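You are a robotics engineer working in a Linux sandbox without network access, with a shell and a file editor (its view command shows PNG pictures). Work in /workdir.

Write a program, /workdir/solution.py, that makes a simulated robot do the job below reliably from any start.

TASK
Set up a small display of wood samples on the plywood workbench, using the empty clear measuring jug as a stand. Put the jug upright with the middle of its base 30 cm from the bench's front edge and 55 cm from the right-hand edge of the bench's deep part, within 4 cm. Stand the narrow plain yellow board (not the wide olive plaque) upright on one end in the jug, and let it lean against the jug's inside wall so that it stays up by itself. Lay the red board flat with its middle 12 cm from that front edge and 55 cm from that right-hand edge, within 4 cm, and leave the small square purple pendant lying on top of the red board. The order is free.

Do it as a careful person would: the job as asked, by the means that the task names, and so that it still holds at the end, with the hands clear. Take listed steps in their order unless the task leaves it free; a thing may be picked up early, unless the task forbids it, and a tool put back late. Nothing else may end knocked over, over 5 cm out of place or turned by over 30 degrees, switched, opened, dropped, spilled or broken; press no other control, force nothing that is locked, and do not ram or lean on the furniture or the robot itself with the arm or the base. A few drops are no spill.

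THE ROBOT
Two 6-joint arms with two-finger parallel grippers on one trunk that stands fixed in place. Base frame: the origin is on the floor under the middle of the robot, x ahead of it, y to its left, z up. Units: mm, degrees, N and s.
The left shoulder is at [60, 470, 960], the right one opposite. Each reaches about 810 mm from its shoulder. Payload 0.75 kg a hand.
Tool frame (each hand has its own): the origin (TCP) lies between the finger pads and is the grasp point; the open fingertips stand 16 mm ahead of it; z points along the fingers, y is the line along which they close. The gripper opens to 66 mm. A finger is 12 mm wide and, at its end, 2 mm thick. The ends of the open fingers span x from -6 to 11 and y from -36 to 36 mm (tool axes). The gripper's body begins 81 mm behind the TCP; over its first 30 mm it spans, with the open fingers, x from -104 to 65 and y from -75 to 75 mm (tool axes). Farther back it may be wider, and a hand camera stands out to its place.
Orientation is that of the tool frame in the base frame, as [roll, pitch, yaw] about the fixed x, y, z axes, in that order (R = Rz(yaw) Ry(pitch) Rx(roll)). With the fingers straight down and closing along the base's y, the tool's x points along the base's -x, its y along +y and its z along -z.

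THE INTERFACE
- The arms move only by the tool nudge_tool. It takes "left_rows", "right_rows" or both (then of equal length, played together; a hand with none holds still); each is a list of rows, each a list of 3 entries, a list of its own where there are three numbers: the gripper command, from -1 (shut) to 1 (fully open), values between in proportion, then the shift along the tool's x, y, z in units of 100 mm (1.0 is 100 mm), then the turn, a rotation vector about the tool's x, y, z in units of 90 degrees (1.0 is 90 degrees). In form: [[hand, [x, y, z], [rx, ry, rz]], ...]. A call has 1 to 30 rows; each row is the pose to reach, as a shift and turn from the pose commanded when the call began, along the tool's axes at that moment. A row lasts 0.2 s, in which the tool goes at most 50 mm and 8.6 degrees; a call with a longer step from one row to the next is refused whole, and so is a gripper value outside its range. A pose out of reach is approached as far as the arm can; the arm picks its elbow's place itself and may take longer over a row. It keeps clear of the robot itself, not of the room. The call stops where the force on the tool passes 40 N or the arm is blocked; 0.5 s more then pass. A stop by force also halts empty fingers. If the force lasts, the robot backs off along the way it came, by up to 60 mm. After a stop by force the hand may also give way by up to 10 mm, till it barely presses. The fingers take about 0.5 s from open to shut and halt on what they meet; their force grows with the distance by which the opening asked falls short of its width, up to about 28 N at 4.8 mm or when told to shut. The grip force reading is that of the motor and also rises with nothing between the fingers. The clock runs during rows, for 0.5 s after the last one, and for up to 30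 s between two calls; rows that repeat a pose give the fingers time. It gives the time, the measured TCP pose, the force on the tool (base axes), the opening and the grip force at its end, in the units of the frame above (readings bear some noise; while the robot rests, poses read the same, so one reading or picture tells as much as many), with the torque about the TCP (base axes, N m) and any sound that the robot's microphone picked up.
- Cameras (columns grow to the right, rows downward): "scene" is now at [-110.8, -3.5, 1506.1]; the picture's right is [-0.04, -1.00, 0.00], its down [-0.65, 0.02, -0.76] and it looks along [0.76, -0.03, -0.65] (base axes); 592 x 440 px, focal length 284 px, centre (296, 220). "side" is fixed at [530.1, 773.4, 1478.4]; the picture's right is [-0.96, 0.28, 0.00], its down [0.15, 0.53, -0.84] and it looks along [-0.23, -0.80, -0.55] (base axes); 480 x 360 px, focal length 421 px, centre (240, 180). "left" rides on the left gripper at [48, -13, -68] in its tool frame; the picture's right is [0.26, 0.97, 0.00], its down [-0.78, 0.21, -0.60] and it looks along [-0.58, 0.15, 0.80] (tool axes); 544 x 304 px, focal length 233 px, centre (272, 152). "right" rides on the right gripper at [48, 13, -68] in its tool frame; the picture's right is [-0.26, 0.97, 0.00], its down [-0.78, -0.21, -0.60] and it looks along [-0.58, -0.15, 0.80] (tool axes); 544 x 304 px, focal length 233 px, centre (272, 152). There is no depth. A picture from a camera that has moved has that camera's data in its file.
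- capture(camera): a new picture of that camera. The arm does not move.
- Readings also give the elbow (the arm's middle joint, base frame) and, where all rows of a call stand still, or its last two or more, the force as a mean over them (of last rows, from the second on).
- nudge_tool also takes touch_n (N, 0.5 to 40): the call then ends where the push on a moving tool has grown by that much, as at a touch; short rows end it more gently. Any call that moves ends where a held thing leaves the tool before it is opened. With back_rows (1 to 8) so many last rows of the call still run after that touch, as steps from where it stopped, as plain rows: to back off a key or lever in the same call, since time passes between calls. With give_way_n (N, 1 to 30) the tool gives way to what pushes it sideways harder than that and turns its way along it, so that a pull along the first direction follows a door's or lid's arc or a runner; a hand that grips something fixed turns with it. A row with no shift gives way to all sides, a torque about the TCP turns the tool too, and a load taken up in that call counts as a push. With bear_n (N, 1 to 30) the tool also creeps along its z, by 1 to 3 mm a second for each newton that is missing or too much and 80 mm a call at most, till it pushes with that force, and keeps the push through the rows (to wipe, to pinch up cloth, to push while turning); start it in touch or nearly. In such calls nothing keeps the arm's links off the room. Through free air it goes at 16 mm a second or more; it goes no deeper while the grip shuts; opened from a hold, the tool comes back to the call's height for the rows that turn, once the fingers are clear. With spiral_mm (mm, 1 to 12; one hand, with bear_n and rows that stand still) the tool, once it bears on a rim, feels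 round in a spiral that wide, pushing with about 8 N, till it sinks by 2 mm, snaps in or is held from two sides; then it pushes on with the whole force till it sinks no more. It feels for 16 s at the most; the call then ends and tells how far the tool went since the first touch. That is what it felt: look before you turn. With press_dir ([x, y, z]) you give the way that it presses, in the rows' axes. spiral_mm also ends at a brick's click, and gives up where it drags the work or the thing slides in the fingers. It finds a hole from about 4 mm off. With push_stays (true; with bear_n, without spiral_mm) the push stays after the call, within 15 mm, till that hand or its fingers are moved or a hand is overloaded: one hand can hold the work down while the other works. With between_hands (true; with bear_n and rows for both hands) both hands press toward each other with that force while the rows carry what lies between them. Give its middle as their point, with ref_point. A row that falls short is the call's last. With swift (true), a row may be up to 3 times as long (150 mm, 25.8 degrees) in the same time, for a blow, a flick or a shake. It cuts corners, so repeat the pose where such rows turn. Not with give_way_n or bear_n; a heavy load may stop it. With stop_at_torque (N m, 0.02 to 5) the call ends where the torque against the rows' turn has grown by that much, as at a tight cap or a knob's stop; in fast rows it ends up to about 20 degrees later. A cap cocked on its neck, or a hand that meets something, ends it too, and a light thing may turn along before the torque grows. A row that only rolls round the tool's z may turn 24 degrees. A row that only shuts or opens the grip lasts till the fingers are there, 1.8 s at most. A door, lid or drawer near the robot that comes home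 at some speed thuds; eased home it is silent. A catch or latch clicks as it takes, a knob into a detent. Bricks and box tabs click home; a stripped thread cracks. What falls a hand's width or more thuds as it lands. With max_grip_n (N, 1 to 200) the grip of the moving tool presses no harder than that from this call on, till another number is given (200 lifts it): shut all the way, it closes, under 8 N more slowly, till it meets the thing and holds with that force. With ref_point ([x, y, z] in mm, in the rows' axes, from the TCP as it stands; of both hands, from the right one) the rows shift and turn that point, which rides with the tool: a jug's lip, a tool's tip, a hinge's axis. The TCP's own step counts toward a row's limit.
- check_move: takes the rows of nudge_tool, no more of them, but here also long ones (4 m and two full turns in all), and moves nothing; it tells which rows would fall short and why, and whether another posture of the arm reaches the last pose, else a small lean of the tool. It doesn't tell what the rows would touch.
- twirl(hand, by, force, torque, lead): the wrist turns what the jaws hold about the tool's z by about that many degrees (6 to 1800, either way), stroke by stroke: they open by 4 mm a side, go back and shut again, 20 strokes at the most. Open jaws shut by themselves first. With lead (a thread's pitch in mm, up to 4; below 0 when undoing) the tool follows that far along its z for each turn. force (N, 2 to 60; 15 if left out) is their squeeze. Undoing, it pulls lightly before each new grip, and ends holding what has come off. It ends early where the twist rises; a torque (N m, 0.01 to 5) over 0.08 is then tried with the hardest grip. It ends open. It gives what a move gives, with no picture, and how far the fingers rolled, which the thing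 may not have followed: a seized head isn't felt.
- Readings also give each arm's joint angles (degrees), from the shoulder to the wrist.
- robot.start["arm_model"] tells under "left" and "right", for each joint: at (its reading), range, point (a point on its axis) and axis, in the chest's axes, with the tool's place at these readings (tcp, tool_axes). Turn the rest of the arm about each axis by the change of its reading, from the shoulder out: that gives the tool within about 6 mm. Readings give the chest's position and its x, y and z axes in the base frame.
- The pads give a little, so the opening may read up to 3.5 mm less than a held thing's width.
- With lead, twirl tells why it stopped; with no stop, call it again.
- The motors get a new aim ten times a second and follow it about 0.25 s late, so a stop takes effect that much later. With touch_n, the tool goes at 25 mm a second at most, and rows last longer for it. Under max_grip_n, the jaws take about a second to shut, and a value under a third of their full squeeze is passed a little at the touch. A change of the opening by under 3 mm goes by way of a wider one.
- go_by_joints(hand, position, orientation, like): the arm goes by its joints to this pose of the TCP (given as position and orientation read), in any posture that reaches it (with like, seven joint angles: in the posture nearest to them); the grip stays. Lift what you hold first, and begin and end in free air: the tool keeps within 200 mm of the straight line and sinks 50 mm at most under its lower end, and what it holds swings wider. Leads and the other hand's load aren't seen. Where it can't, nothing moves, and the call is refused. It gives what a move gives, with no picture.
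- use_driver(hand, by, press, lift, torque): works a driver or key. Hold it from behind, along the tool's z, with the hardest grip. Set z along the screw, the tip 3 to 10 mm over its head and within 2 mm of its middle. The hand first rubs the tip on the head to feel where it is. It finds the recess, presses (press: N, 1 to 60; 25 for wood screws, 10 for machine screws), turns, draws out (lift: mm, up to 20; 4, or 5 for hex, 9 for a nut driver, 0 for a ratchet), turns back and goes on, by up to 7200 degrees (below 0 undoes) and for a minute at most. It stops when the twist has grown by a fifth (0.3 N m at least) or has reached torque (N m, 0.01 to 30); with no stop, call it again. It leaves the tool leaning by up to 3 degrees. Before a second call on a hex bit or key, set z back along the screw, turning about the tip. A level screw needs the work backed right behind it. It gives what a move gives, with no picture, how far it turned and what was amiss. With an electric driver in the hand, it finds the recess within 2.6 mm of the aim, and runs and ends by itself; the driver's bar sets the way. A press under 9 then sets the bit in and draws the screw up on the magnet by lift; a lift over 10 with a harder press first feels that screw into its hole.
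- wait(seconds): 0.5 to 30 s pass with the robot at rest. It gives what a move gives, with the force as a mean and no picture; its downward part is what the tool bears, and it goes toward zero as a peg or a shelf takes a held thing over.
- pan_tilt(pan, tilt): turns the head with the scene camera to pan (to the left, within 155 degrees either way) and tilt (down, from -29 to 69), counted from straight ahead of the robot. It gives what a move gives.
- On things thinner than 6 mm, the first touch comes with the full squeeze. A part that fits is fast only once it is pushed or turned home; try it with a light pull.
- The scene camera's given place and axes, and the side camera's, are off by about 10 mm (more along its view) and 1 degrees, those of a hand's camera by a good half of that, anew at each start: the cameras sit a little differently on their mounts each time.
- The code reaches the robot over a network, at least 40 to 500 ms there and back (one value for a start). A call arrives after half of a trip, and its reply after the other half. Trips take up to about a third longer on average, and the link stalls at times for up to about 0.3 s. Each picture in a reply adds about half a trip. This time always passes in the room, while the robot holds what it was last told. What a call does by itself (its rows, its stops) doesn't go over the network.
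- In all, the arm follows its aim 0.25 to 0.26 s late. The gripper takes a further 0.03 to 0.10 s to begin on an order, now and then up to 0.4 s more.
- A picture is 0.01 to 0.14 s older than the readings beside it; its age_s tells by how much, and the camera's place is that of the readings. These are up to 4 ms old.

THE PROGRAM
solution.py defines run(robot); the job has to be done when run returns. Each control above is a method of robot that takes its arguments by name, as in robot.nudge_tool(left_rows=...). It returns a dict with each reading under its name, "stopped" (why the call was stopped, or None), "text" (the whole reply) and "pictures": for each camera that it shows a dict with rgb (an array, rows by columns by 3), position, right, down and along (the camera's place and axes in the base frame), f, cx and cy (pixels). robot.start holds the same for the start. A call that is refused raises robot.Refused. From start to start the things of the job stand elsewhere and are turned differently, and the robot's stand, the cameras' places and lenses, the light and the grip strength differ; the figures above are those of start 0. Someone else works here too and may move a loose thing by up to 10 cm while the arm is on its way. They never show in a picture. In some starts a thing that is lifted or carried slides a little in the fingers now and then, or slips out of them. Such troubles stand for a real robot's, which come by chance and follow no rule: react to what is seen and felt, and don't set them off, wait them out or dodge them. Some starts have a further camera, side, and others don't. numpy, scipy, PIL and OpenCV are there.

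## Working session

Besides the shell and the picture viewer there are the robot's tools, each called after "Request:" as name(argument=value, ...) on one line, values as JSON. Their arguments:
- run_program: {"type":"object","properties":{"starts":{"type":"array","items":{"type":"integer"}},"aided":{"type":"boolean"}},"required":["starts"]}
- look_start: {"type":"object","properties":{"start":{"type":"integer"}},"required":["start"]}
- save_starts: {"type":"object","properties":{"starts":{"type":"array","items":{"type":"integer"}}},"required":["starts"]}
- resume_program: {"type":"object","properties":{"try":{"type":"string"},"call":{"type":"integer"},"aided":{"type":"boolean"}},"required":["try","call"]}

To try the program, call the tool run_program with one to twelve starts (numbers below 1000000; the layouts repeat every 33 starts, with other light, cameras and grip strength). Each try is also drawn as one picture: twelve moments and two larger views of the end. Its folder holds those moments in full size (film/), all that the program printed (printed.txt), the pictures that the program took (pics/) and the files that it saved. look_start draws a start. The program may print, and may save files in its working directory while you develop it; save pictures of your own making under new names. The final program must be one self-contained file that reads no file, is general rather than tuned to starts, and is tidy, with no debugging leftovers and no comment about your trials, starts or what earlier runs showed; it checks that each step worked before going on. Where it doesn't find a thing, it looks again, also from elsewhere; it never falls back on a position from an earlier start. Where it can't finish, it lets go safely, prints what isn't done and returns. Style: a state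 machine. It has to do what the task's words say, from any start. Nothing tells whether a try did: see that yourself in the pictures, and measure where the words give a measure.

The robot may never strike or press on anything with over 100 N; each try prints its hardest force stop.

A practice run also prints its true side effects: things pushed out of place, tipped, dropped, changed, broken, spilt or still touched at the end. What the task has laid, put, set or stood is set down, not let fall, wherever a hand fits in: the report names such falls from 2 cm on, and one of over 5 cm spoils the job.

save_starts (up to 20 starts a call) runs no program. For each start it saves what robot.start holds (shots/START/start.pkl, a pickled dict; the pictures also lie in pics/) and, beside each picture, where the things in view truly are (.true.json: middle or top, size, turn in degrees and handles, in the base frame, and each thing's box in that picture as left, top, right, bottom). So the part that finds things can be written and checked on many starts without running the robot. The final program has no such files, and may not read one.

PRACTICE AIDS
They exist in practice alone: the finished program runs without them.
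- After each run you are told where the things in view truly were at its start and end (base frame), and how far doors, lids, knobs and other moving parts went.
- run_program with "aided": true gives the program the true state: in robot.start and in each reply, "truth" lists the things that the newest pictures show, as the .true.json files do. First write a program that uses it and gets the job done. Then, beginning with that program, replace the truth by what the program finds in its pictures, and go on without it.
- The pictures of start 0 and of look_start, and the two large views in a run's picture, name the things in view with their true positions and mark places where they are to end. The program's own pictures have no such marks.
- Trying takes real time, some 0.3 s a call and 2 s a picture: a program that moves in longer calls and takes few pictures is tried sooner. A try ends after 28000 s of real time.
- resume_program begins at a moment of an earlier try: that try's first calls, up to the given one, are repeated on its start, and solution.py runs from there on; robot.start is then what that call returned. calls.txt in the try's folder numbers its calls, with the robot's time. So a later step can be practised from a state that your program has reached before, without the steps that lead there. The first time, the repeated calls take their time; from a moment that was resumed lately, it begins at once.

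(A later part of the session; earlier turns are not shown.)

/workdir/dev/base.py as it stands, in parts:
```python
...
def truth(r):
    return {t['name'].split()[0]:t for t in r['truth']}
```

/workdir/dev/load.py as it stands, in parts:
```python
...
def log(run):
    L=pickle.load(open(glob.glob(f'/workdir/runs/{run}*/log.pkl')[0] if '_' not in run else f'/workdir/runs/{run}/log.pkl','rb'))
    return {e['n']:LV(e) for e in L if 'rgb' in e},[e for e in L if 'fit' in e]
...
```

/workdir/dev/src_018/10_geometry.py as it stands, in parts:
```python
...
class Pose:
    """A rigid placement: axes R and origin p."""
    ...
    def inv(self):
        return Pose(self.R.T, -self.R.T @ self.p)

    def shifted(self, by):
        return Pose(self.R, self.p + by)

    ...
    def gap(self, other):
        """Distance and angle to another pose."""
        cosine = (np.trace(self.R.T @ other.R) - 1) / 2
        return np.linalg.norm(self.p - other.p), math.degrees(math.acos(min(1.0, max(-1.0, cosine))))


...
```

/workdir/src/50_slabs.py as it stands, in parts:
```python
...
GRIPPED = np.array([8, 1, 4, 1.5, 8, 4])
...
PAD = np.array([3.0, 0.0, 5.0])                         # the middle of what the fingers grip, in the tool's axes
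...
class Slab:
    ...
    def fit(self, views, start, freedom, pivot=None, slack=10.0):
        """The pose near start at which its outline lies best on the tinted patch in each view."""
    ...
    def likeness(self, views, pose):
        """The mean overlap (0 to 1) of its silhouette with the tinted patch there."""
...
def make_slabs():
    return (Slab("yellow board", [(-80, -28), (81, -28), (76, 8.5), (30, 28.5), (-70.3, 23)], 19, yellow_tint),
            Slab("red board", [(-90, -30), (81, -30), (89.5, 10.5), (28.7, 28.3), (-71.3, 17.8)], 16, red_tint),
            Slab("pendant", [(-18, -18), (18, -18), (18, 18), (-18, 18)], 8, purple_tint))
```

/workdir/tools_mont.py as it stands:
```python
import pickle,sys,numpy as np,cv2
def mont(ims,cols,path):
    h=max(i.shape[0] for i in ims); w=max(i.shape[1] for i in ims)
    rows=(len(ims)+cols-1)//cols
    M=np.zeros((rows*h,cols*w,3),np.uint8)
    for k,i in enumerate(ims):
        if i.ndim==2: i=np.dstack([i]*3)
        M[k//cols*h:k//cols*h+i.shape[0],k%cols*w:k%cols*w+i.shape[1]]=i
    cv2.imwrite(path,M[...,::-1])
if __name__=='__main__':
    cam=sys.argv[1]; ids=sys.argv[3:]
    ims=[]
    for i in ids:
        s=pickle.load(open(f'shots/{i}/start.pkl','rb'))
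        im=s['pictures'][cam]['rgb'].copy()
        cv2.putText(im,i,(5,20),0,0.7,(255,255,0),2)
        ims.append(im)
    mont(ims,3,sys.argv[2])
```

View /workdir/v/a.png

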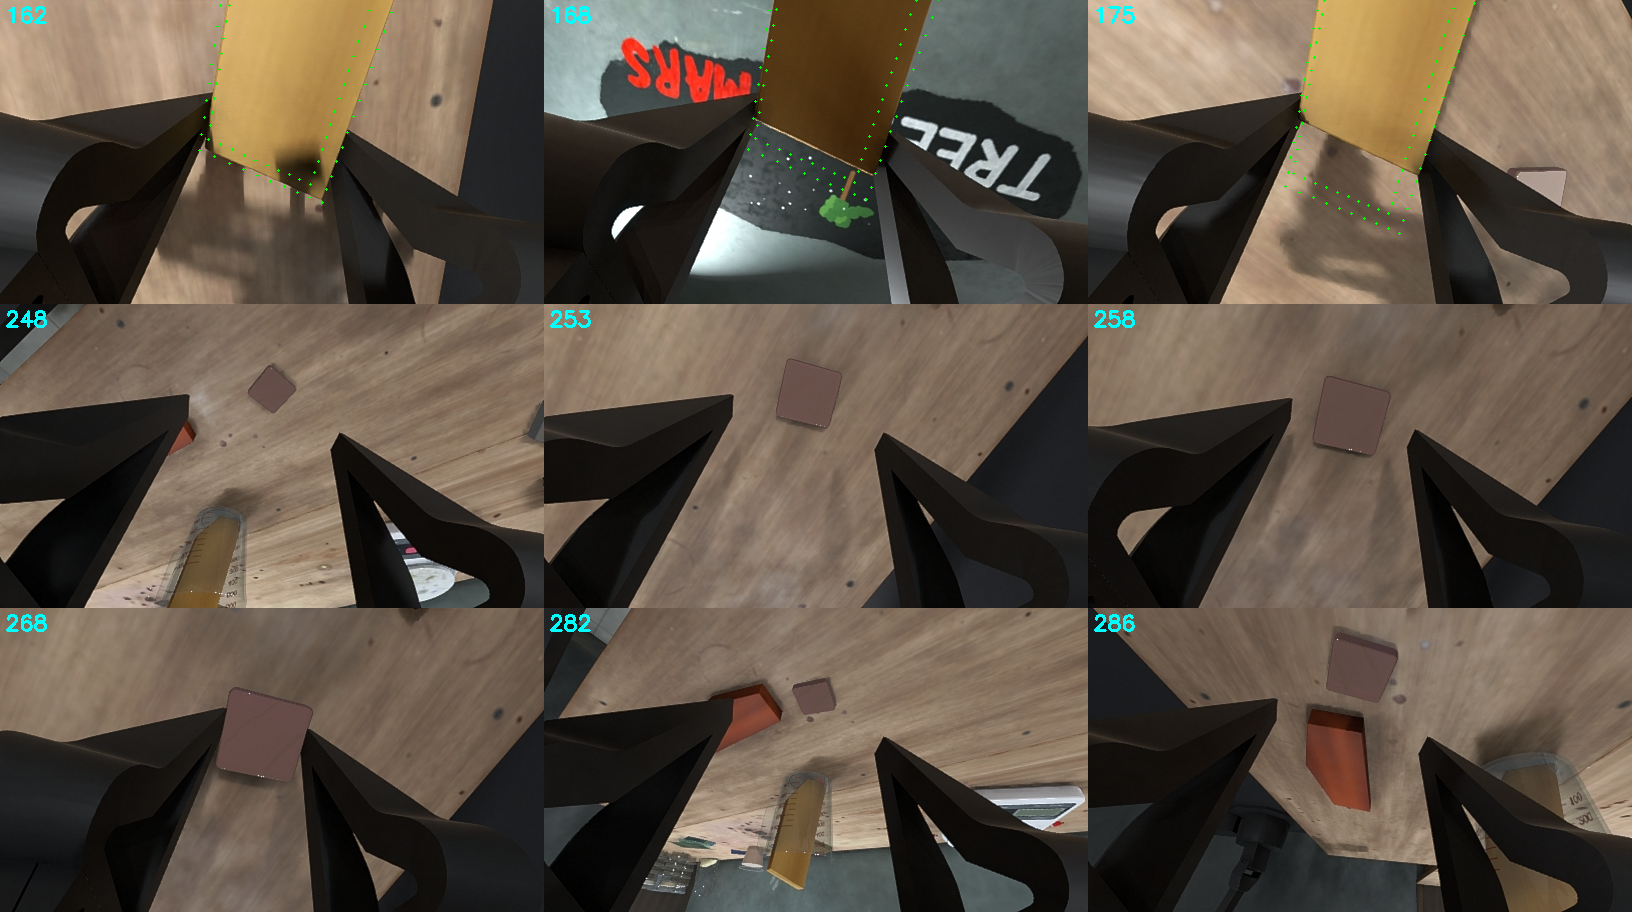

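```bash
cd /workdir; grep -n "LIFT" src/*.py | cut -c5-150; cat > dev/t10.py <<'E'
exec(open('dev/load.py').read())
S={s.name:s for s in make_slabs()}; K={'yellow board':'yellow','red board':'red','pendant':'purple'}
from collections import defaultdict
lk=defaultdict(list)
for run in sys.argv[1:]:
    V=log(run)[0]
    for n,v in V.items():
        if v.tool and v.e['load'] in S:
            th=S[v.e['load']]; st=v.tool@v.hold.inv(); pv=v.tool@Pose(p=PAD); T=np.array(v.truth[K[th.name]]['centre'])
            ps=[th.fit([v],st.shifted(v.tool.R@np.array([x,0,z])),GRIPPED,pivot=pv) for x,z in ((0,0),(12,0),(-12,0),(0,10))]
            ps2=[th.fit([v],st.shifted(st.R[:,0]*x),GRIPPED,pivot=pv) for x in (12,-12,24,-24)]
            L=[th.likeness([v],p) for p in ps+ps2]; e=[np.linalg.norm(p.p-T) for p in ps+ps2]; b=int(np.argmax(L)); lk[th.name].append(L[0])
            if L[0]<.93 or L[b]>L[0]+.01: print(run,n,th.name[:3],f'first {L[0]:.2f} e {e[0]:.0f} | best {b} {L[b]:.2f} e {e[b]:.0f} moved {ps[0].gap((ps+ps2)[b])[0]:.0f}',np.round(L,2))
for k in lk: print(k,len(lk[k]),np.percentile(lk[k],[0,5,25,50]))
E
(python dev/t10.py $(ls runs | grep -E '^(018|020)_') > /tmp/a.txt & python dev/t10.py $(ls runs | grep -E '^(023|017)_') > /tmp/b.txt; wait); cat /tmp/a.txt /tmp/b.txt
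```

```text
70_planner.py:8:LIFT, BACK_OFF = 25.0, 60.0                             # mm that a thing is lifted, and that the open hand keeps off
70_planner.py:79:        cost = grasp.cost + repeats ** 2 + self.strain(arm, tool, tool.raised(LIFT), backed_off(tool))
70_planner.py:80:        return cost if cost == math.inf else cost + self.crowding(tool, grasp.opening, thing, pose, LIFT)
70_planner.py:119:                                            self.posture(arm, tool.raised(LIFT)), bound - cost)
75_display.py:96:            return [Goal(Pose(rot_z(turn), bench.spot(*self.JUG_SPOT)), LIFT, (turn / 120) ** 2)
75_display.py:102:            return [Goal(self.flat_on(thing, bench.spot(*self.RED_SPOT), bench.turn + turn), LIFT,
75_display.py:105:        return [Goal(self.flat_on(thing, top, turn), LIFT, 0.0, self.red) for turn in range(0, 360, 15)]
75_display.py:130:                found.append(Goal(pose, LIFT, (np.linalg.norm((pose.p - near)[:2]) / 250) ** 2 + (back / 180) ** 2))
80_job.py:189:        self.go_straight(arm.pose.raised(LIFT))
80_job.py:192:            self.goals = [Goal(thing.pose, LIFT, 0.0)]
80_job.py:211:        for height in np.linspace(self.goal.drop, LIFT, 1 + math.ceil((self.goal.drop - LIFT) / 60)):
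80_job.py:215:        self.go_straight((self.goal.pose @ arm.hold).raised(LIFT - 6))
80_job.py:226:        if arm.pose.p[2] > level + LIFT and self.retreats < 2:
80_job.py:260:            self.goal = Goal(held.raised(self.bench.z - held(thing.skin)[:, 2].min()), LIFT, 0.0)
018_start18 361 pen first 0.73 e 5 | best 1 0.73 e 5 moved 0 [0.73 0.73 0.72 0.72 0.44 0.54 0.28 0.21]
018_start19 285 pen first 0.92 e 9 | best 1 0.92 e 9 moved 0 [0.92 0.92 0.92 0.92 0.51 0.58 0.3  0.3 ]
018_start19 289 pen first 0.88 e 7 | best 2 0.88 e 7 moved 0 [0.88 0.88 0.88 0.88 0.61 0.55 0.31 0.3 ]
018_start36 266 pen first 0.88 e 5 | best 3 0.89 e 5 moved 0 [0.88 0.88 0.88 0.89 0.57 0.58 0.28 0.33]
018_start36 270 pen first 0.90 e 7 | best 3 0.90 e 7 moved 0 [0.9  0.9  0.9  0.9  0.6  0.58 0.32 0.33]
018_start37 150 yel first 0.72 e 4 | best 5 0.73 e 2 moved 3 [0.72 0.73 0.72 0.72 0.72 0.73 0.72 0.73]
018_start37 212 red first 0.93 e 3 | best 1 0.93 e 3 moved 0 [0.93 0.93 0.93 0.93 0.93 0.93 0.93 0.93]
018_start40 368 pen first 0.93 e 5 | best 3 0.93 e 5 moved 1 [0.93 0.93 0.93 0.93 0.93 0.93 0.14 0.4 ]
020_start3 105 yel first 0.90 e 8 | best 3 0.90 e 8 moved 0 [0.9 0.9 0.9 0.9 0.9 0.9 0.9 0.9]
020_start3 175 yel first 0.89 e 7 | best 5 0.90 e 7 moved 0 [0.89 0.89 0.9  0.89 0.89 0.9  0.9  0.9 ]
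020_start3 179 yel first 0.91 e 6 | best 4 0.91 e 6 moved 0 [0.91 0.91 0.91 0.91 0.91 0.91 0.91 0.91]
020_start3 289 yel first 0.89 e 3 | best 1 0.89 e 3 moved 0 [0.89 0.89 0.89 0.89 0.77 0.78 0.74 0.71]
020_start3 392 pen first 0.92 e 7 | best 3 0.93 e 7 moved 0 [0.92 0.92 0.92 0.93 0.62 0.66 0.37 0.43]
020_start35 169 yel first 0.91 e 10 | best 2 0.92 e 10 moved 0 [0.91 0.92 0.92 0.92 0.91 0.91 0.92 0.91]
020_start35 294 yel first 0.93 e 7 | best 3 0.93 e 7 moved 0 [0.93 0.93 0.93 0.93 0.78 0.8  0.73 0.81]
020_start35 394 pen first 0.87 e 6 | best 2 0.87 e 6 moved 0 [0.87 0.87 0.87 0.87 0.58 0.53 0.26 0.29]
020_start52 100 yel first 0.85 e 6 | best 6 0.85 e 6 moved 0 [0.85 0.85 0.85 0.85 0.85 0.85 0.85 0.85]
020_start52 288 yel first 0.82 e 6 | best 3 0.82 e 6 moved 0 [0.82 0.82 0.82 0.82 0.66 0.65 0.62 0.64]
020_start52 377 pen first 0.89 e 9 | best 1 0.89 e 9 moved 0 [0.89 0.89 0.89 0.89 0.59 0.52 0.29 0.29]
020_start52 381 pen first 0.82 e 8 | best 0 0.82 e 8 moved 0 [0.82 0.81 0.82 0.81 0.58 0.49 0.28 0.25]
yellow board 62 [0.72 0.89 0.98 0.99]
red board 25 [0.93 0.95 0.98 0.99]
pendant 20 [0.73 0.81 0.89 0.93]
017_start11 149 yel first 0.91 e 8 | best 4 0.91 e 8 moved 0 [0.91 0.82 0.87 0.91 0.91 0.87 0.86 0.78]
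017_start11 288 pen first 0.86 e 8 | best 3 0.86 e 8 moved 1 [0.86 0.86 0.86 0.86 0.67 0.53 0.29 0.33]
017_start13 166 yel first 0.88 e 9 | best 3 0.88 e 9 moved 0 [0.88 0.76 0.87 0.88 0.87 0.76 0.78 0.67]
017_start14 164 yel first 0.79 e 10 | best 4 0.79 e 10 moved 0 [0.79 0.79 0.79 0.79 0.79 0.79 0.64 0.68]
017_start14 258 pen first 0.82 e 5 | best 1 0.82 e 5 moved 0 [0.82 0.82 0.82 0.81 0.5  0.5  0.29 0.25]
017_start15 195 yel first 0.90 e 4 | best 3 0.90 e 4 moved 0 [0.9  0.9  0.74 0.9  0.75 0.9  0.74 0.87]
017_start15 294 pen first 0.88 e 1 | best 1 0.88 e 1 moved 0 [0.88 0.88 0.88 0.88 0.8  0.53 0.3  0.28]
017_start16 340 pen first 0.90 e 6 | best 5 0.90 e 6 moved 0 [0.9  0.9  0.9  0.9  0.9  0.9  0.23 0.18]
017_start6 199 yel first 0.90 e 8 | best 3 0.90 e 8 moved 0 [0.9  0.67 0.9  0.9  0.9  0.69 0.9  0.57]
017_start6 316 pen first 0.76 e 3 | best 1 0.76 e 3 moved 0 [0.76 0.76 0.76 0.76 0.49 0.46 0.28 0.22]
023_start42 174 yel first 0.83 e 7 | best 1 0.83 e 7 moved 0 [0.83 0.83 0.83 0.83 0.68 0.71 0.63 0.62]
023_start42 305 pen first 0.83 e 3 | best 3 0.83 e 4 moved 0 [0.83 0.83 0.83 0.83 0.51 0.52 0.3  0.26]
023_start43 300 pen first 0.90 e 6 | best 3 0.91 e 6 moved 0 [0.9  0.9  0.9  0.91 0.63 0.53 0.31 0.24]
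023_start43 305 pen first 0.89 e 4 | best 0 0.89 e 4 moved 0 [0.89 0.89 0.89 0.89 0.54 0.54 0.3  0.2 ]
023_start44 153 yel first 0.91 e 7 | best 5 0.91 e 7 moved 0 [0.91 0.91 0.89 0.91 0.9  0.91 0.88 0.91]
023_start44 194 yel first 0.93 e 7 | best 3 0.93 e 7 moved 0 [0.93 0.87 0.93 0.93 0.93 0.88 0.89 0.86]
023_start44 216 yel first 0.90 e 9 | best 0 0.90 e 9 moved 0 [0.9  0.9  0.86 0.9  0.87 0.9  0.85 0.9 ]
023_start44 319 pen first 0.86 e 7 | best 2 0.86 e 7 moved 0 [0.86 0.86 0.86 0.86 0.74 0.52 0.29 0.29]
023_start45 270 pen first 0.77 e 3 | best 1 0.77 e 3 moved 0 [0.77 0.77 0.77 0.77 0.47 0.44 0.28 0.24]
023_start46 168 yel first 0.75 e 28 | best 1 0.99 e 11 moved 27 [0.75 0.99 0.75 0.99 0.99 0.75 0.83 0.75]
023_start46 175 yel first 0.72 e 30 | best 6 0.99 e 4 moved 26 [0.72 0.78 0.67 0.8  0.82 0.65 0.99 0.59]
023_start46 216 yel first 0.90 e 7 | best 2 0.90 e 7 moved 0 [0.9  0.88 0.9  0.9  0.9  0.88 0.85 0.62]
023_start46 231 yel first 0.90 e 10 | best 0 0.90 e 10 moved 0 [0.9  0.77 0.89 0.9  0.89 0.78 0.87 0.65]
023_start46 361 pen first 0.84 e 5 | best 2 0.84 e 5 moved 0 [0.84 0.84 0.84 0.84 0.68 0.51 0.28 0.3 ]
023_start47 173 yel first 0.90 e 8 | best 3 0.90 e 8 moved 0 [0.9  0.9  0.9  0.9  0.9  0.9  0.73 0.74]
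023_start48 274 pen first 0.92 e 3 | best 3 0.92 e 2 moved 0 [0.92 0.92 0.92 0.92 0.62 0.55 0.33 0.3 ]
023_start48 278 pen first 0.85 e 2 | best 1 0.85 e 2 moved 0 [0.85 0.85 0.85 0.85 0.63 0.53 0.28 0.28]
023_start49 217 yel first 0.87 e 8 | best 3 0.87 e 8 moved 0 [0.87 0.87 0.87 0.87 0.73 0.87 0.73 0.8 ]
yellow board 68 [0.72 0.84 0.94 0.99]
red board 29 [0.93 0.96 0.98 0.98]
pendant 30 [0.76 0.79 0.87 0.94]
```

```bash
cd /workdir; ls; wc -l src/*; cat src/00_head* src/60_arm*
```

```text
__pycache__
dev
pics
runs
shots
solution.py
src
start0
tools_list.py
tools_mont.py
v
   20 src/00_head.py
  115 src/10_geometry.py
   87 src/20_kinematics.py
  153 src/30_cameras.py
   61 src/35_bench.py
  156 src/40_calibration.py
  163 src/50_slabs.py
  137 src/55_jug.py
  185 src/60_arm.py
  211 src/70_planner.py
  131 src/75_display.py
  410 src/80_job.py
 1829 total
"""Set up a display of wood samples on the workbench.

The robot first calibrates its arms and cameras on the bench's grain and measures the bench's edges. The state
machine in Job then takes up one thing after the other: it measures it from near by, plans arm, grip and way, moves
it, sets it down, and looks whether it is where it should be. Lengths are in mm, angles in degrees.
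"""

import math
from collections import Counter, namedtuple
from contextlib import contextmanager
from functools import cached_property, lru_cache
from itertools import product

import cv2
import numpy as np
from scipy.ndimage import map_coordinates
from scipy.optimize import least_squares, minimize
from scipy.spatial.transform import Rotation

BENCH_HEIGHT = 900.0

# ---------------------------------------------------------------- moving an arm

HOME = np.array([0.0, -19, 91, 0, 108, 0])
BRISK, GENTLE, SLOW = (30.0, 6.0), (16.0, 3.5), (7.0, 2.0)      # mm and degrees a row
STRETCHED = 33.0                                                # the elbow's bend, degrees


@lru_cache(maxsize=None)
def hand_points(opening):
    """Points on the fingers and on the gripper's body with its camera (tool axes)."""
    depth = np.array([16, 8, 0, -8, -16, -25, -35, -47, -60, -72])
    left, right, back = (np.interp(-depth, [-16, 15, 60, 81], values) for values in
                         ([-3, -12, -27, -30], [10, 16, 25, 30], [3, 15, 33, 36]))
    fingers = [[x, side * (opening / 2 + y), z] for z, a, b, c in zip(depth, left, right, back) for side in (1, -1)
               for x in np.linspace(a, b, 3) for y in np.linspace(0, c, 2 + int(c / 9))]
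    body = np.array(list(product(np.linspace(-104, 65, 15), np.linspace(-75, 75, 13), (-81, -96, -111))))
    body = body[(body[:, 2] == -81) | (np.abs(body[:, 1]) == 75) | (np.abs(body[:, 0] + 19.5) > 84)]
    camera = list(product((40, 52, 65), np.linspace(-36, 36, 7), (-60, -72)))
    wrist = around(50.0, np.arange(0, 360, 30), np.arange(-130, -231, -25.0)[:, None])
    return np.array(fingers), np.vstack([body, camera, wrist])


class Setback(Exception):
    """A step did not work; the state machine frees the hands, looks again and decides anew."""


class Arm:
    """Leads one soft arm along paths of joint readings, making up for the friction in its joints."""

    def __init__(self, name, rig):
        self.name, self.rig = name, rig
        start = rig.robot.start
        self.links = Linkage(start["arm_model"][name], np.round(start["chest position"], -1))
        read = Pose(Rotation.from_euler("xyz", start[name + "_orientation"], degrees=True).as_matrix(),
                    start[name + "_position"])
        self.eye = Eye(start["pictures"][name], self.links, read)
        self.aim = self.q                       # the joint angles last commanded
        self.grip = 1.0
        self.load = self.hold = None            # the thing in the hand, and the tool's pose in its frame

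    @property
    def q(self):
        return np.array(self.rig.readings[self.name + "_joint angles"], float)[JOINTS]

    @property
    def opening(self):
        return self.rig.readings[self.name + "_width"]

    @property
    def pose(self):
        return self.links.true_pose(self.q)

    @property
    def load_pose(self):
        return self.pose @ self.hold.inv()

    def parts(self):
        """Point clouds that enclose the arm's links, its hand and its load."""
        elbow, wrist, _ = self.links.chain(self.q)
        ball = unit(np.array(list(product((-1, 0, 1), repeat=3)), float))
        fingers, body = (self.pose(points) for points in hand_points(round(self.opening)))
        small = [fingers, body] + ([self.load_pose(self.load.skin)] if self.load else [])
        return ([np.vstack([a + 44 * ball, b + 44 * ball]) for a, b in ((self.links.shoulder, elbow), (elbow, wrist))]
                + [(points[:, None] + 5 * ball[::2]).reshape(-1, 3) for points in small])

    def friction(self, q):
        """Middle and half width of the band in which each joint comes to rest about its command."""
        out = np.linalg.norm((self.links.chain(q)[1] - self.links.shoulder)[:2]) / 500
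        rising = np.array([-0.2, 0.45 * out, -0.25, -0.3, -0.3, -0.45])
        falling = np.array([0.2, 0.4 + 2.4 * out, 0.9, 0.3, 0.3, 0.3])
        return (rising + falling) / 2, (falling - rising) / 2

    def divide(self, path, pace):
        """The path cut into steps no longer than the pace."""
        steps = []
        for a, b in zip(path, path[1:]):
            poses = [self.links.read_pose(a + share * (b - a)) for share in np.linspace(0, 1, 5)]
            longest = max((np.array(p.gap(n)) / pace).max() for p, n in zip(poses, poses[1:]))
            count = max(1, math.ceil(4 * longest))
            steps += [a + (b - a) * k / count for k in range(1, count + 1)]
        return steps

    def send(self, aims):
        """Command these joint angles, a row each."""
        while aims:
            part, aims = aims[:30], aims[30:]
            base = self.links.read_pose(self.aim).inv()
            moves = [base @ self.links.read_pose(q) for q in part]
            rows = [[self.grip, (move.p / 100).tolist(), (to_rotvec(move.R) / 90).tolist()] for move in moves]
            stopped = self.rig.call("nudge_tool", **{self.name + "_rows": rows})["stopped"]
            if stopped:
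                self.aim = self.q
                self.go_by_joints(self.q - self.friction(self.q)[0])
                raise Setback(f"the {self.name} arm {stopped}")
            self.aim = part[-1]

    def in_turns(self, steps):
        """With the elbow nearly straight, its friction and the shoulder's add up to what reads as a push;
        there the two joints move in turn, first the one that raises the hand, while the other one is eased."""
        result = []
        for a, b in zip([self.q] + steps, steps):
            if min(self.links.bend(a), self.links.bend(b)) > STRETCHED or (b - a)[1] * (b - a)[2] >= 0:
                result.append(b)
                continue
            first, second = (1, 2) if b[1] < a[1] else (2, 1)
            stairs = np.linspace(a, b, 1 + math.ceil(abs(b[1] - a[1]) / 0.9 + 1e-6))
            for foot, top in zip(stairs, stairs[1:]):
                corner = (foot + top) / 2
                corner[[first, second]] = top[first] - 0.13, foot[second] - 0.13
                corner[4] += (foot + top)[1:3].sum() / 2 - corner[1:3].sum()
                result += [corner, corner, top, top]
        return result

    def follow(self, path, pace, trust=0.6):
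        """Go through these joint readings; up to trust degrees of the present lag are put down to the load."""
        before, aims = self.q, [self.aim]
        middle, half = self.friction(before)
        way = np.clip((middle - before + self.aim) / half, -1, 1)
        lag = np.clip(before - self.aim - middle + way * half, -trust, trust)
        for q in self.in_turns(self.divide([before] + list(path), pace)):
            way, before = np.clip(way + (q - before) / 0.1, -1, 1), q
            middle, half = self.friction(q)
            aims.append(q - middle + way * half - lag)
        self.send(self.divide(aims, (45.0, 8.0)))

    def sink(self, by):
        """Aim so much lower, and tell how far the tool went down."""
        before = self.pose
        lower = self.links.readings_for(before.raised(-by), self.q)
        if lower is None:
            raise Setback("the way down is out of reach")
        self.send([self.aim + lower - self.q])
        return before.p[2] - self.pose.p[2]

    def settle(self, q, within):
        """Repeat the approach till the arm is at these readings."""
        for _ in range(4):
            distance, angle = self.links.read_pose(self.q).gap(self.links.read_pose(q))
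            if distance < within and angle < 0.6 * within:
                break
            self.follow([q], SLOW, trust=2.5)

    def set_opening(self, opening):
        self.grip, before = 2 * opening / FULL_OPENING - 1, self.grip
        if self.grip != before:
            self.send([self.aim])

    def go_by_joints(self, aim):
        """Straight to these joint angles, which also makes the commanded pose known again."""
        pose = self.links.read_pose(aim)
        self.rig.call("go_by_joints", hand=self.name, position=pose.p.tolist(),
                      orientation=Rotation.from_matrix(pose.R).as_euler("xyz", degrees=True).tolist(),
                      like=np.insert(aim, 2, 0).tolist())
        self.aim = aim

    def look(self):
        self.rig.call("wait", seconds=0.5)
        return View(self.rig.picture(self.name), self.eye, self.q, self.opening)


class Rig:
    """The robot: its latest readings, two arms and the head."""

    def __init__(self, robot):
        self.robot, self.readings = robot, robot.start
        self.arms = [Arm("left", self), Arm("right", self)]
        self.eye = Eye(robot.start["pictures"]["scene"])

    def call(self, control, **arguments):
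        try:
            self.readings = getattr(self.robot, control)(**arguments)
        except self.robot.Refused as refusal:
            raise Setback(f"{control} was refused: {refusal}") from refusal
        return self.readings

    def picture(self, camera):
        return self.robot.capture(camera=camera)["pictures"][camera]

    def turn_head(self, pan, tilt):
        self.call("pan_tilt", pan=float(pan), tilt=float(tilt))
        self.call("wait", seconds=0.5)

    def look(self):
        return View(self.picture("scene"), self.eye, screens=[part for arm in self.arms for part in arm.parts()])
```

```bash
cd /workdir; cat src/70_planner* src/75_display*
```

```text
# ---------------------------------------------------------------- planning

Goal = namedtuple("Goal", "pose drop cost onto", defaults=[None])       # drop: the straight way down into the pose, mm
Plan = namedtuple("Plan", "arm grasp goal")
Stroke = namedtuple("Stroke", "arm tool shift")         # the tool's pose at a board's top, and the way it then goes
FINGERTIP = np.array([3.0, 0.0, 16.0])
LIFT, BACK_OFF = 25.0, 60.0                             # mm that a thing is lifted, and that the open hand keeps off


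def backed_off(tool):
    """Where the open hand is before it grips at this pose, and after it has let go."""
    return tool.shifted(BACK_OFF * unit(0.6 * UP - tool.R[:, 2]))


@contextmanager
def supposing(thing, pose):
    """Think of a thing as being elsewhere for a while."""
    actual, thing.pose = thing.pose, pose
    try:
        yield
    finally:
        thing.pose = actual


class Planner:
    """Chooses arm, grip and way so that all is within reach and nothing else is touched."""

    def __init__(self, arms, bench, things):
        self.arms, self.bench, self.things = arms, bench, things
        self.failures = []                      # (thing, plan) for each move that went wrong

    @staticmethod
    def posture(arm, tool):
        """Joint readings for a pose of the tool, away from the limits and from a straight wrist, or None."""
        q = arm.links.readings_for(tool)
        return q if arm.links.margin(q) > 3 and q[4] > 14 and abs(q[3]) < 140 else None

    def strain(self, arm, *tools):
        """How awkward the worst of these poses is; infinite if one is out of reach."""
        worst = 0.0
        for tool in tools:
            q = self.posture(arm, tool)
            if q is None:
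                return math.inf
            worst = max(worst, (max(0, 20 - arm.links.margin(q)) / 11) ** 2 + (max(0, 54 - arm.links.bend(q)) / 12) ** 2
                        + (max(0, 35 - q[4]) / 14) ** 2 + (q[3] / 130) ** 2)
        return worst

    def line(self, arm, start, end):
        """Joint readings along the straight way between two poses, or None."""
        count = 1 + int(max(np.array(start.gap(end)) / (12, 6)))
        path = [self.posture(arm, start.toward(end, k / count)) for k in range(count + 1)]
        if any(q is None for q in path) or np.abs(np.diff(path, axis=0)).max() > 25:
            return None
        return path

    def clearance(self, points, but=()):
        """The least distance of these points from the things."""
        return min([thing.distance(points).min() for thing in self.things if thing.pose and thing not in but] + [200.0])

    def crowding(self, tool, opening, thing, pose, drop=0.0):
        """How tight it is for the hand around the thing at this pose, and on the way; infinite if it would touch."""
        fingers, body = hand_points(opening)
        if tool(body)[:, 2].min() < self.bench.z + 18:
            return math.inf
        stops = [tool, tool.toward(backed_off(tool), 0.4), backed_off(tool), tool.raised(drop / 4), tool.raised(drop)]
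        base = pose(thing.skin)[:, 2].min()
        beneath = [other for other in self.things if other.pose and other.pose(other.skin)[:, 2].max() < base + 3]
        room = min(self.clearance(np.vstack([stop(fingers) for stop in stops]), [thing] + beneath),
                   self.clearance(np.vstack([stop(body) for stop in stops]), [thing]) - 6,
                   thing.distance((thing.pose @ pose.inv() @ tool)(body)).min())
        return math.inf if room < 0.5 else (max(0, 18 - room) / 7) ** 2 + 3 * max(0, 4 - room) ** 2

    def pick_cost(self, arm, thing, pose, grasp):
        tool = pose @ grasp.hold
        repeats = sum(failed is thing and plan.arm is arm and max(plan.grasp.hold.gap(grasp.hold)) < 8
                      for failed, plan in self.failures)
        cost = grasp.cost + repeats ** 2 + self.strain(arm, tool, tool.raised(LIFT), backed_off(tool))
        return cost if cost == math.inf else cost + self.crowding(tool, grasp.opening, thing, pose, LIFT)

    def passable(self, arm, thing, hold, opening, start, goal):
        """Whether there is a way from the posture start to the goal, down into it, and then to rest."""
        tool = goal.pose @ hold
        above = tool.raised(goal.drop)
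        if not (self.line(arm, above, tool) and self.route(arm, start, self.posture(arm, above), opening, thing, hold)):
            return False
        with supposing(thing, goal.pose):
            return bool(self.route(arm, self.posture(arm, backed_off(tool)), HOME))

    def best_goal(self, arm, thing, hold, opening, goals, start=None, bound=math.inf):
        """The cheapest goal for this hold, and its cost; given the posture to start from, the way counts too."""
        options = []
        for goal in goals:
            tool = goal.pose @ hold
            cost = goal.cost + self.strain(arm, tool, tool.raised(goal.drop), backed_off(tool))
            if cost < bound:
                turn = 0 if start is None else np.abs(self.posture(arm, tool) - start)[3:].sum()
                options.append((cost + (turn / 300) ** 2, goal))
        best, dead_ends = None, 0
        for cost, goal in sorted(options, key=lambda option: option[0]):
            if cost < bound and dead_ends < 5:
                cost += self.crowding(goal.pose @ hold, opening, thing, goal.pose, goal.drop)
                if cost < bound:
                    if start is None or self.passable(arm, thing, hold, opening, start, goal):
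                        best, bound = goal, cost
                    else:
                        dead_ends += 1
        return best, bound

    def transfer(self, thing, grasps, goals):
        """The cheapest plan that takes the thing to one of the goals, or None, and its cost."""
        pose, best, bound = thing.pose, None, math.inf
        picks = [(self.pick_cost(arm, thing, pose, grasp), arm, grasp) for arm in self.arms for grasp in grasps]
        for cost, arm, grasp in sorted(picks, key=lambda pick: pick[0]):
            if cost < bound:
                tool = pose @ grasp.hold
                goal, more = self.best_goal(arm, thing, grasp.hold, grasp.opening, goals,
                                            self.posture(arm, tool.raised(LIFT)), bound - cost)
                if goal and self.route(arm, HOME, self.posture(arm, backed_off(tool))):
                    best, bound = Plan(arm, grasp, goal), cost + more
        return best, bound

    def relay(self, thing, grasps, goals, spots):
        """A plan that takes the thing to one of the spots from which it can reach a goal, and the cost of both legs."""
        onward = [(self.best_goal(arm, thing, grasp.hold, grasp.opening, goals)[1] + grasp.cost, arm, grasp)
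                  for arm in self.arms for grasp in grasps]
        onward = sorted((leg for leg in onward if leg[0] < math.inf), key=lambda leg: leg[0])[:5]
        halts = [spot._replace(cost=spot.cost + cost + self.pick_cost(arm, thing, spot.pose, grasp._replace(cost=0)))
                 for spot in spots for cost, arm, grasp in onward]
        return self.transfer(thing, thing.grasps(rolls=ROLLS), sorted(halts, key=lambda halt: halt.cost)[:250])

    def stroke(self, thing, bound):
        """How shut fingertips best draw a flat piece of wood nearer, at a cost under bound, or None.
        They go behind its far edge or, if that is out of reach, press on its top."""
        best, top = None, thing.pose.p + UP * thing.thickness / 2
        room = min(15, self.clearance(thing.pose(thing.skin), [thing]) - 1)
        for arm, swing, length in product(self.arms, (0, 25, -25, 50, -50), (120, 85, 50)):
            outward = heading(top - arm.links.shoulder)
            away = rot_z(outward + swing)[:, 0]
            way = np.linspace(0, -length * away, 6)
            swept = np.vstack(way[:, None] + thing.pose(thing.skin))
            if not self.bench.bears(swept, 25).all() or self.clearance(swept, [thing]) < room:
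                continue
            for lean, (beyond, doubt) in product((20, 30, 38, 45, 51), ((18, 0), (-8, 5), (-28, 10))):
                tip = top + away * (thing.extent(away) + beyond)
                tool = Pose(rot_z(outward) @ rot_y(-lean) @ FINGERS_DOWN, tip) @ Pose(p=-FINGERTIP)
                cost = (self.strain(arm, tool, backed_off(tool), tool.shifted(way[-1]))
                        + doubt + (lean / 50) ** 2 + (swing / 35) ** 2 + (120 - length) / 25)
                if cost < bound:
                    cost += max(self.crowding(tool.shifted(by), 0, thing, thing.pose.shifted(by)) for by in way)
                if cost < bound and self.route(arm, HOME, self.posture(arm, backed_off(tool))):
                    best, bound = Stroke(arm, tool, way[-1]), cost
        return best

    def hemmed_in(self, thing, goal, others):
        """Those of the others that could hardly be taken any more, once the thing is at the goal."""
        def effort(other):
            return min(self.pick_cost(arm, other, other.pose, grasp) for arm in self.arms for grasp in other.grasps())

        others = [other for other in others if np.linalg.norm(other.pose.p - goal.pose.p) < 250]
        limits = [np.clip(effort(other) + 4, 12, 16) for other in others]
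        with supposing(thing, goal.pose):
            return [other for other, limit in zip(others, limits) if effort(other) > limit]

    def lifted(self, arm, q, by):
        """The posture with the hand so much higher, drawn in if the arm is too short for that, or None."""
        tool = arm.links.true_pose(q)
        inward = unit((arm.links.shoulder - tool.p + 200 * tool.R[:, 2]) * [1, 1, 0])
        for drawn in range(0, 200, 10):
            higher = arm.links.readings_for(tool.raised(by).shifted(inward * drawn), q)
            if (arm.links.margin(higher) > 1 and arm.links.bend(higher) > min(STRETCHED + 6, arm.links.bend(q) - 1)
                    and higher[4] > 8 and np.abs(higher - q).max() < 100):
                return higher
        return None

    def route(self, arm, start, end, opening=FULL_OPENING, load=None, hold=None):
        """A free way between two postures, or None; a load is kept as low as the other things allow."""
        points = np.vstack(hand_points(round(opening)) + ((hold.inv()(load.skin),) if load else ()))
        count = 3 + int(np.abs(end - start).max() / 4)
        direct = list(np.linspace(start, end, count))
        lows = np.array([arm.links.true_pose(q)(points)[:, 2].min() - self.bench.z for q in direct])
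        ends = [arm.links.true_pose(q)(points) for q in (start, end)]
        rooms = [self.clearance(cloud, [load]) for cloud in ends]

        def free(q):
            cloud = arm.links.true_pose(q)(points)
            gone = [np.linalg.norm((cloud - there)[:, :2], axis=1).max() for there in ends]
            return self.clearance(cloud, [load]) > min(20, *(room - 2 + 0.2 * far for room, far in zip(rooms, gone)))

        for cruise in ((25, 45, 80, 150, 200) if load else (150, 70, 200)):
            rises = np.maximum(np.maximum(np.linspace(lows[0], lows[-1], count), cruise) - lows, 0)
            steps = ([(start, by) for by in np.arange(0, rises[0], 15)] + list(zip(direct, rises))
                     + [(end, by) for by in np.arange(0, rises[-1], 15)[::-1]])
            path = [q if by < 1 else self.lifted(arm, q, by) for q, by in steps]
            if all(q is not None and free(q) for q in path) and np.abs(np.diff(path, axis=0)).max() < 40:
                return path
        return None

    def viewpoints(self, target, distance):
        """Arms and postures from which a hand's camera sees the target over the fingers, the easiest first."""
        options = []
        for arm, lean, spin in product(self.arms, (0, 20, 40, 55), (0, 45, -45, 90, -90)):
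            R = rot_z(heading(target - arm.links.shoulder)) @ rot_y(-lean) @ rot_z(spin) @ FINGERS_DOWN
            camera = arm.eye.in_tool()
            tool = Pose(R, target - R @ (camera.pose.p + distance * unit(camera.rays(camera.centre - [0, 65]))))
            cost = self.strain(arm, tool) + (lean / 25) ** 2 + (spin / 100) ** 2
            cloud = tool(np.vstack(hand_points(FULL_OPENING)))
            if cost < math.inf and cloud[:, 2].min() > self.bench.z + 60 and self.clearance(cloud) > 35:
                options.append((cost, arm, self.posture(arm, tool)))
        return [option[1:] for option in sorted(options, key=lambda option: option[0])]

# ---------------------------------------------------------------- the display that is asked for

class Display:
    """The four things, where they are to go, and whether they are there."""

    JUG_SPOT, RED_SPOT = (300.0, 550.0), (120.0, 550.0)         # from the front edge and from the right-hand edge
    TOLERANCE = 19.0                                            # leaves room for the error of measuring
    LEAN, SIDEWAYS = 13.0, 3.0                                  # of the yellow board when it is let go, degrees

    def __init__(self, bench):
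        self.bench, self.jug = bench, Jug()
        self.yellow, self.red, self.pendant = make_slabs()
        self.things = [self.jug, self.yellow, self.red, self.pendant]
        self.stand = {self.yellow: self.jug, self.pendant: self.red}

    def off_spot(self, thing, spot):
        return np.linalg.norm((thing.pose.p - self.bench.spot(*spot))[:2])

    def on_stand(self, thing, pose):
        """Whether at this pose the yellow board stands on one end in the jug, or the pendant lies on the red board."""
        stand = self.stand.get(thing)
        if not (pose and stand and stand.pose):
            return False
        if thing is self.yellow:
            foot = stand.pose.inv()(pose([-80 * np.sign(pose.R[2, 0]), 0, 0]))
            return abs(pose.R[2, 0]) > 0.85 and np.linalg.norm(foot[:2]) < 42 and foot[2] < 30
        return pose.p[2] > stand.pose.p[2] + 6 and stand.distance(pose.raised(-12).p) < -2

    def lies_flat(self, thing):
        """Whether this is a piece of wood that lies on the bench on one of its faces."""
        pose = thing.pose
        return thing is not self.jug and abs(pose.R[2, 2]) > 0.98 and pose.p[2] < self.bench.z + thing.thickness

    def is_done(self, thing):
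        if thing.pose is None:
            return False
        if thing is self.jug:
            return self.off_spot(thing, self.JUG_SPOT) < self.TOLERANCE
        if thing is self.red:
            return self.off_spot(thing, self.RED_SPOT) < self.TOLERANCE and self.lies_flat(thing)
        if not self.on_stand(thing, thing.pose):
            return False
        if thing is self.yellow:                                # on its slanted end it stands only by leaning
            return True
        middle = self.red.pose.inv()(thing.pose.p)
        return abs(middle[0]) < 55 and abs(middle[1]) < 17

    def left_to_move(self, but):
        return [thing for thing in self.things if thing.pose and thing is not but and not self.is_done(thing)]

    def find(self, thing, views, near=None):
        """A thing's likeliest pose, on the bench or on its stand, and the likeness in the first view."""
        pose, likeness = thing.find(views, self.bench, near=near)
        stand = self.stand.get(thing)
        if not (stand and stand.pose and (near is None or np.linalg.norm((near - stand.pose.p)[:2]) < 200)):
            return pose, likeness
        if thing is self.yellow:
            starts = sorted(self.ways_to_lean(), key=lambda start: -thing.likeness(views, start))
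            others = [thing.fit(views, start, LOOSE) for start in starts[:6]]
        else:
            others = [thing.find(views, self.bench, stand.thickness, stand.pose.p)[0]]
        tries = [(thing.likeness(views, other) + 0.08, other) for other in others if self.on_stand(thing, other)]
        _, pose = max(tries + [(thing.likeness(views, pose), pose)], key=lambda entry: entry[0])
        return pose, thing.likeness(views[:1], pose)

    def flat_on(self, thing, place, turn):
        """The thing's pose at a place, with the face up that is the upper one now."""
        if thing is self.jug:
            return Pose(rot_z(turn), place)
        rests = thing.rests if abs(thing.pose.R[2, 0]) < 0.7 else thing.rests[:2]
        return thing.resting(rot_z(turn) @ max(rests, key=lambda rest: rest[2] @ thing.pose.R[2]), place)

    def leaning(self, azimuth, face):
        """The yellow board on its narrow end in the jug, its top just short of the rim at this azimuth."""
        board, jug = self.yellow, self.jug
        R = rot_z(azimuth) @ rot_y(self.LEAN) @ rot_z(0 if face > 0 else 180) @ rot_y(90) @ rot_z(-self.SIDEWAYS)
        pose = board.resting(R, jug.pose.p + UP * jug.FLOOR)
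        points, toward = pose(board.skin) - jug.pose.p, rot_z(azimuth)[:, 0]
        at_rim = points[np.abs(points[:, 2] - jug.HEIGHT + 3) < 4]
        ahead, aside = at_rim @ toward, at_rim @ np.cross(UP, toward)
        centring = -(aside.max() + aside.min()) / 2
        room = np.sqrt((jug.radius(jug.HEIGHT) - 7) ** 2 - (aside + centring) ** 2) - ahead
        return pose.shifted(room.min() * toward + centring * np.cross(UP, toward))

    def ways_to_lean(self):
        """Poses of the yellow board in the jug, with a face against the wall or an edge."""
        jug, on_edge = self.jug, rot_y(90) @ rot_z(-self.LEAN)
        return ([self.leaning(azimuth, face) for azimuth in range(0, 360, 30) for face in (1, -1)]
                + [self.yellow.resting(rot_z(turn) @ on_edge, jug.pose.p + rot_z(turn) @ [aside, 9, jug.FLOOR])
                   for turn in range(0, 360, 20) for aside in (-13, 0, 13)])

    def goals(self, thing):
        bench = self.bench
        if thing is self.jug:                                   # its handle best points away from the robot
            return [Goal(Pose(rot_z(turn), bench.spot(*self.JUG_SPOT)), LIFT, (turn / 120) ** 2)
                    for turn in range(-140, 141, 10)]
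        if thing is self.yellow:
            return [Goal(self.leaning(azimuth, face), self.jug.HEIGHT + 15, 0.0, self.jug)
                    for azimuth in range(0, 360, 10) for face in (1, -1)]
        if thing is self.red:                                   # it best lies along the front edge
            return [Goal(self.flat_on(thing, bench.spot(*self.RED_SPOT), bench.turn + turn), LIFT,
                         math.cos(math.radians(turn)) ** 2) for turn in range(0, 360, 10)]
        top = self.red.pose.p + UP * self.red.thickness / 2
        return [Goal(self.flat_on(thing, top, turn), LIFT, 0.0, self.red) for turn in range(0, 360, 15)]

    def grasps(self, thing):
        """The grips with which a thing can be brought to its goal: the yellow board is taken at its wide end."""
        if thing is self.yellow:
            return thing.grasps(stations=(-60,))
        return thing.grasps()

    def in_the_way(self, thing, goal):
        """The things that ride on this one or are too near to the goal, but for the stand that belongs there."""
        points = np.vstack([goal.pose(thing.skin), goal.pose.raised(8)(thing.skin)])
        others = [other for other in self.things if other.pose and other not in (thing, self.stand.get(thing))]
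        return [other for other in others
                if (self.stand.get(other) is thing and self.on_stand(other, other.pose))
                or other.distance(points).min() < 12 or np.linalg.norm((other.pose.p - goal.pose.p)[:2]) < 40]

    def spots(self, thing, near):
        """Free places for a thing meanwhile, clear of the display's own places; best near by and in front."""
        found, kept = [], [self.bench.spot(*self.JUG_SPOT), self.bench.spot(*self.RED_SPOT)]
        others = [other for other in self.things if other.pose and other is not thing]
        for back, left, turn in product(range(70, 321, 60), range(100, 901, 70), range(0, 360, 30)):
            pose = self.flat_on(thing, self.bench.spot(back, left), turn)
            points = pose(thing.skin)
            if (self.bench.bears(points, 25).all() and all(other.distance(points).min() > 45 for other in others)
                    and all(np.linalg.norm((points - place)[:, :2], axis=1).min() > 70 for place in kept)):
                found.append(Goal(pose, LIFT, (np.linalg.norm((pose.p - near)[:2]) / 250) ** 2 + (back / 180) ** 2))
        return found
```

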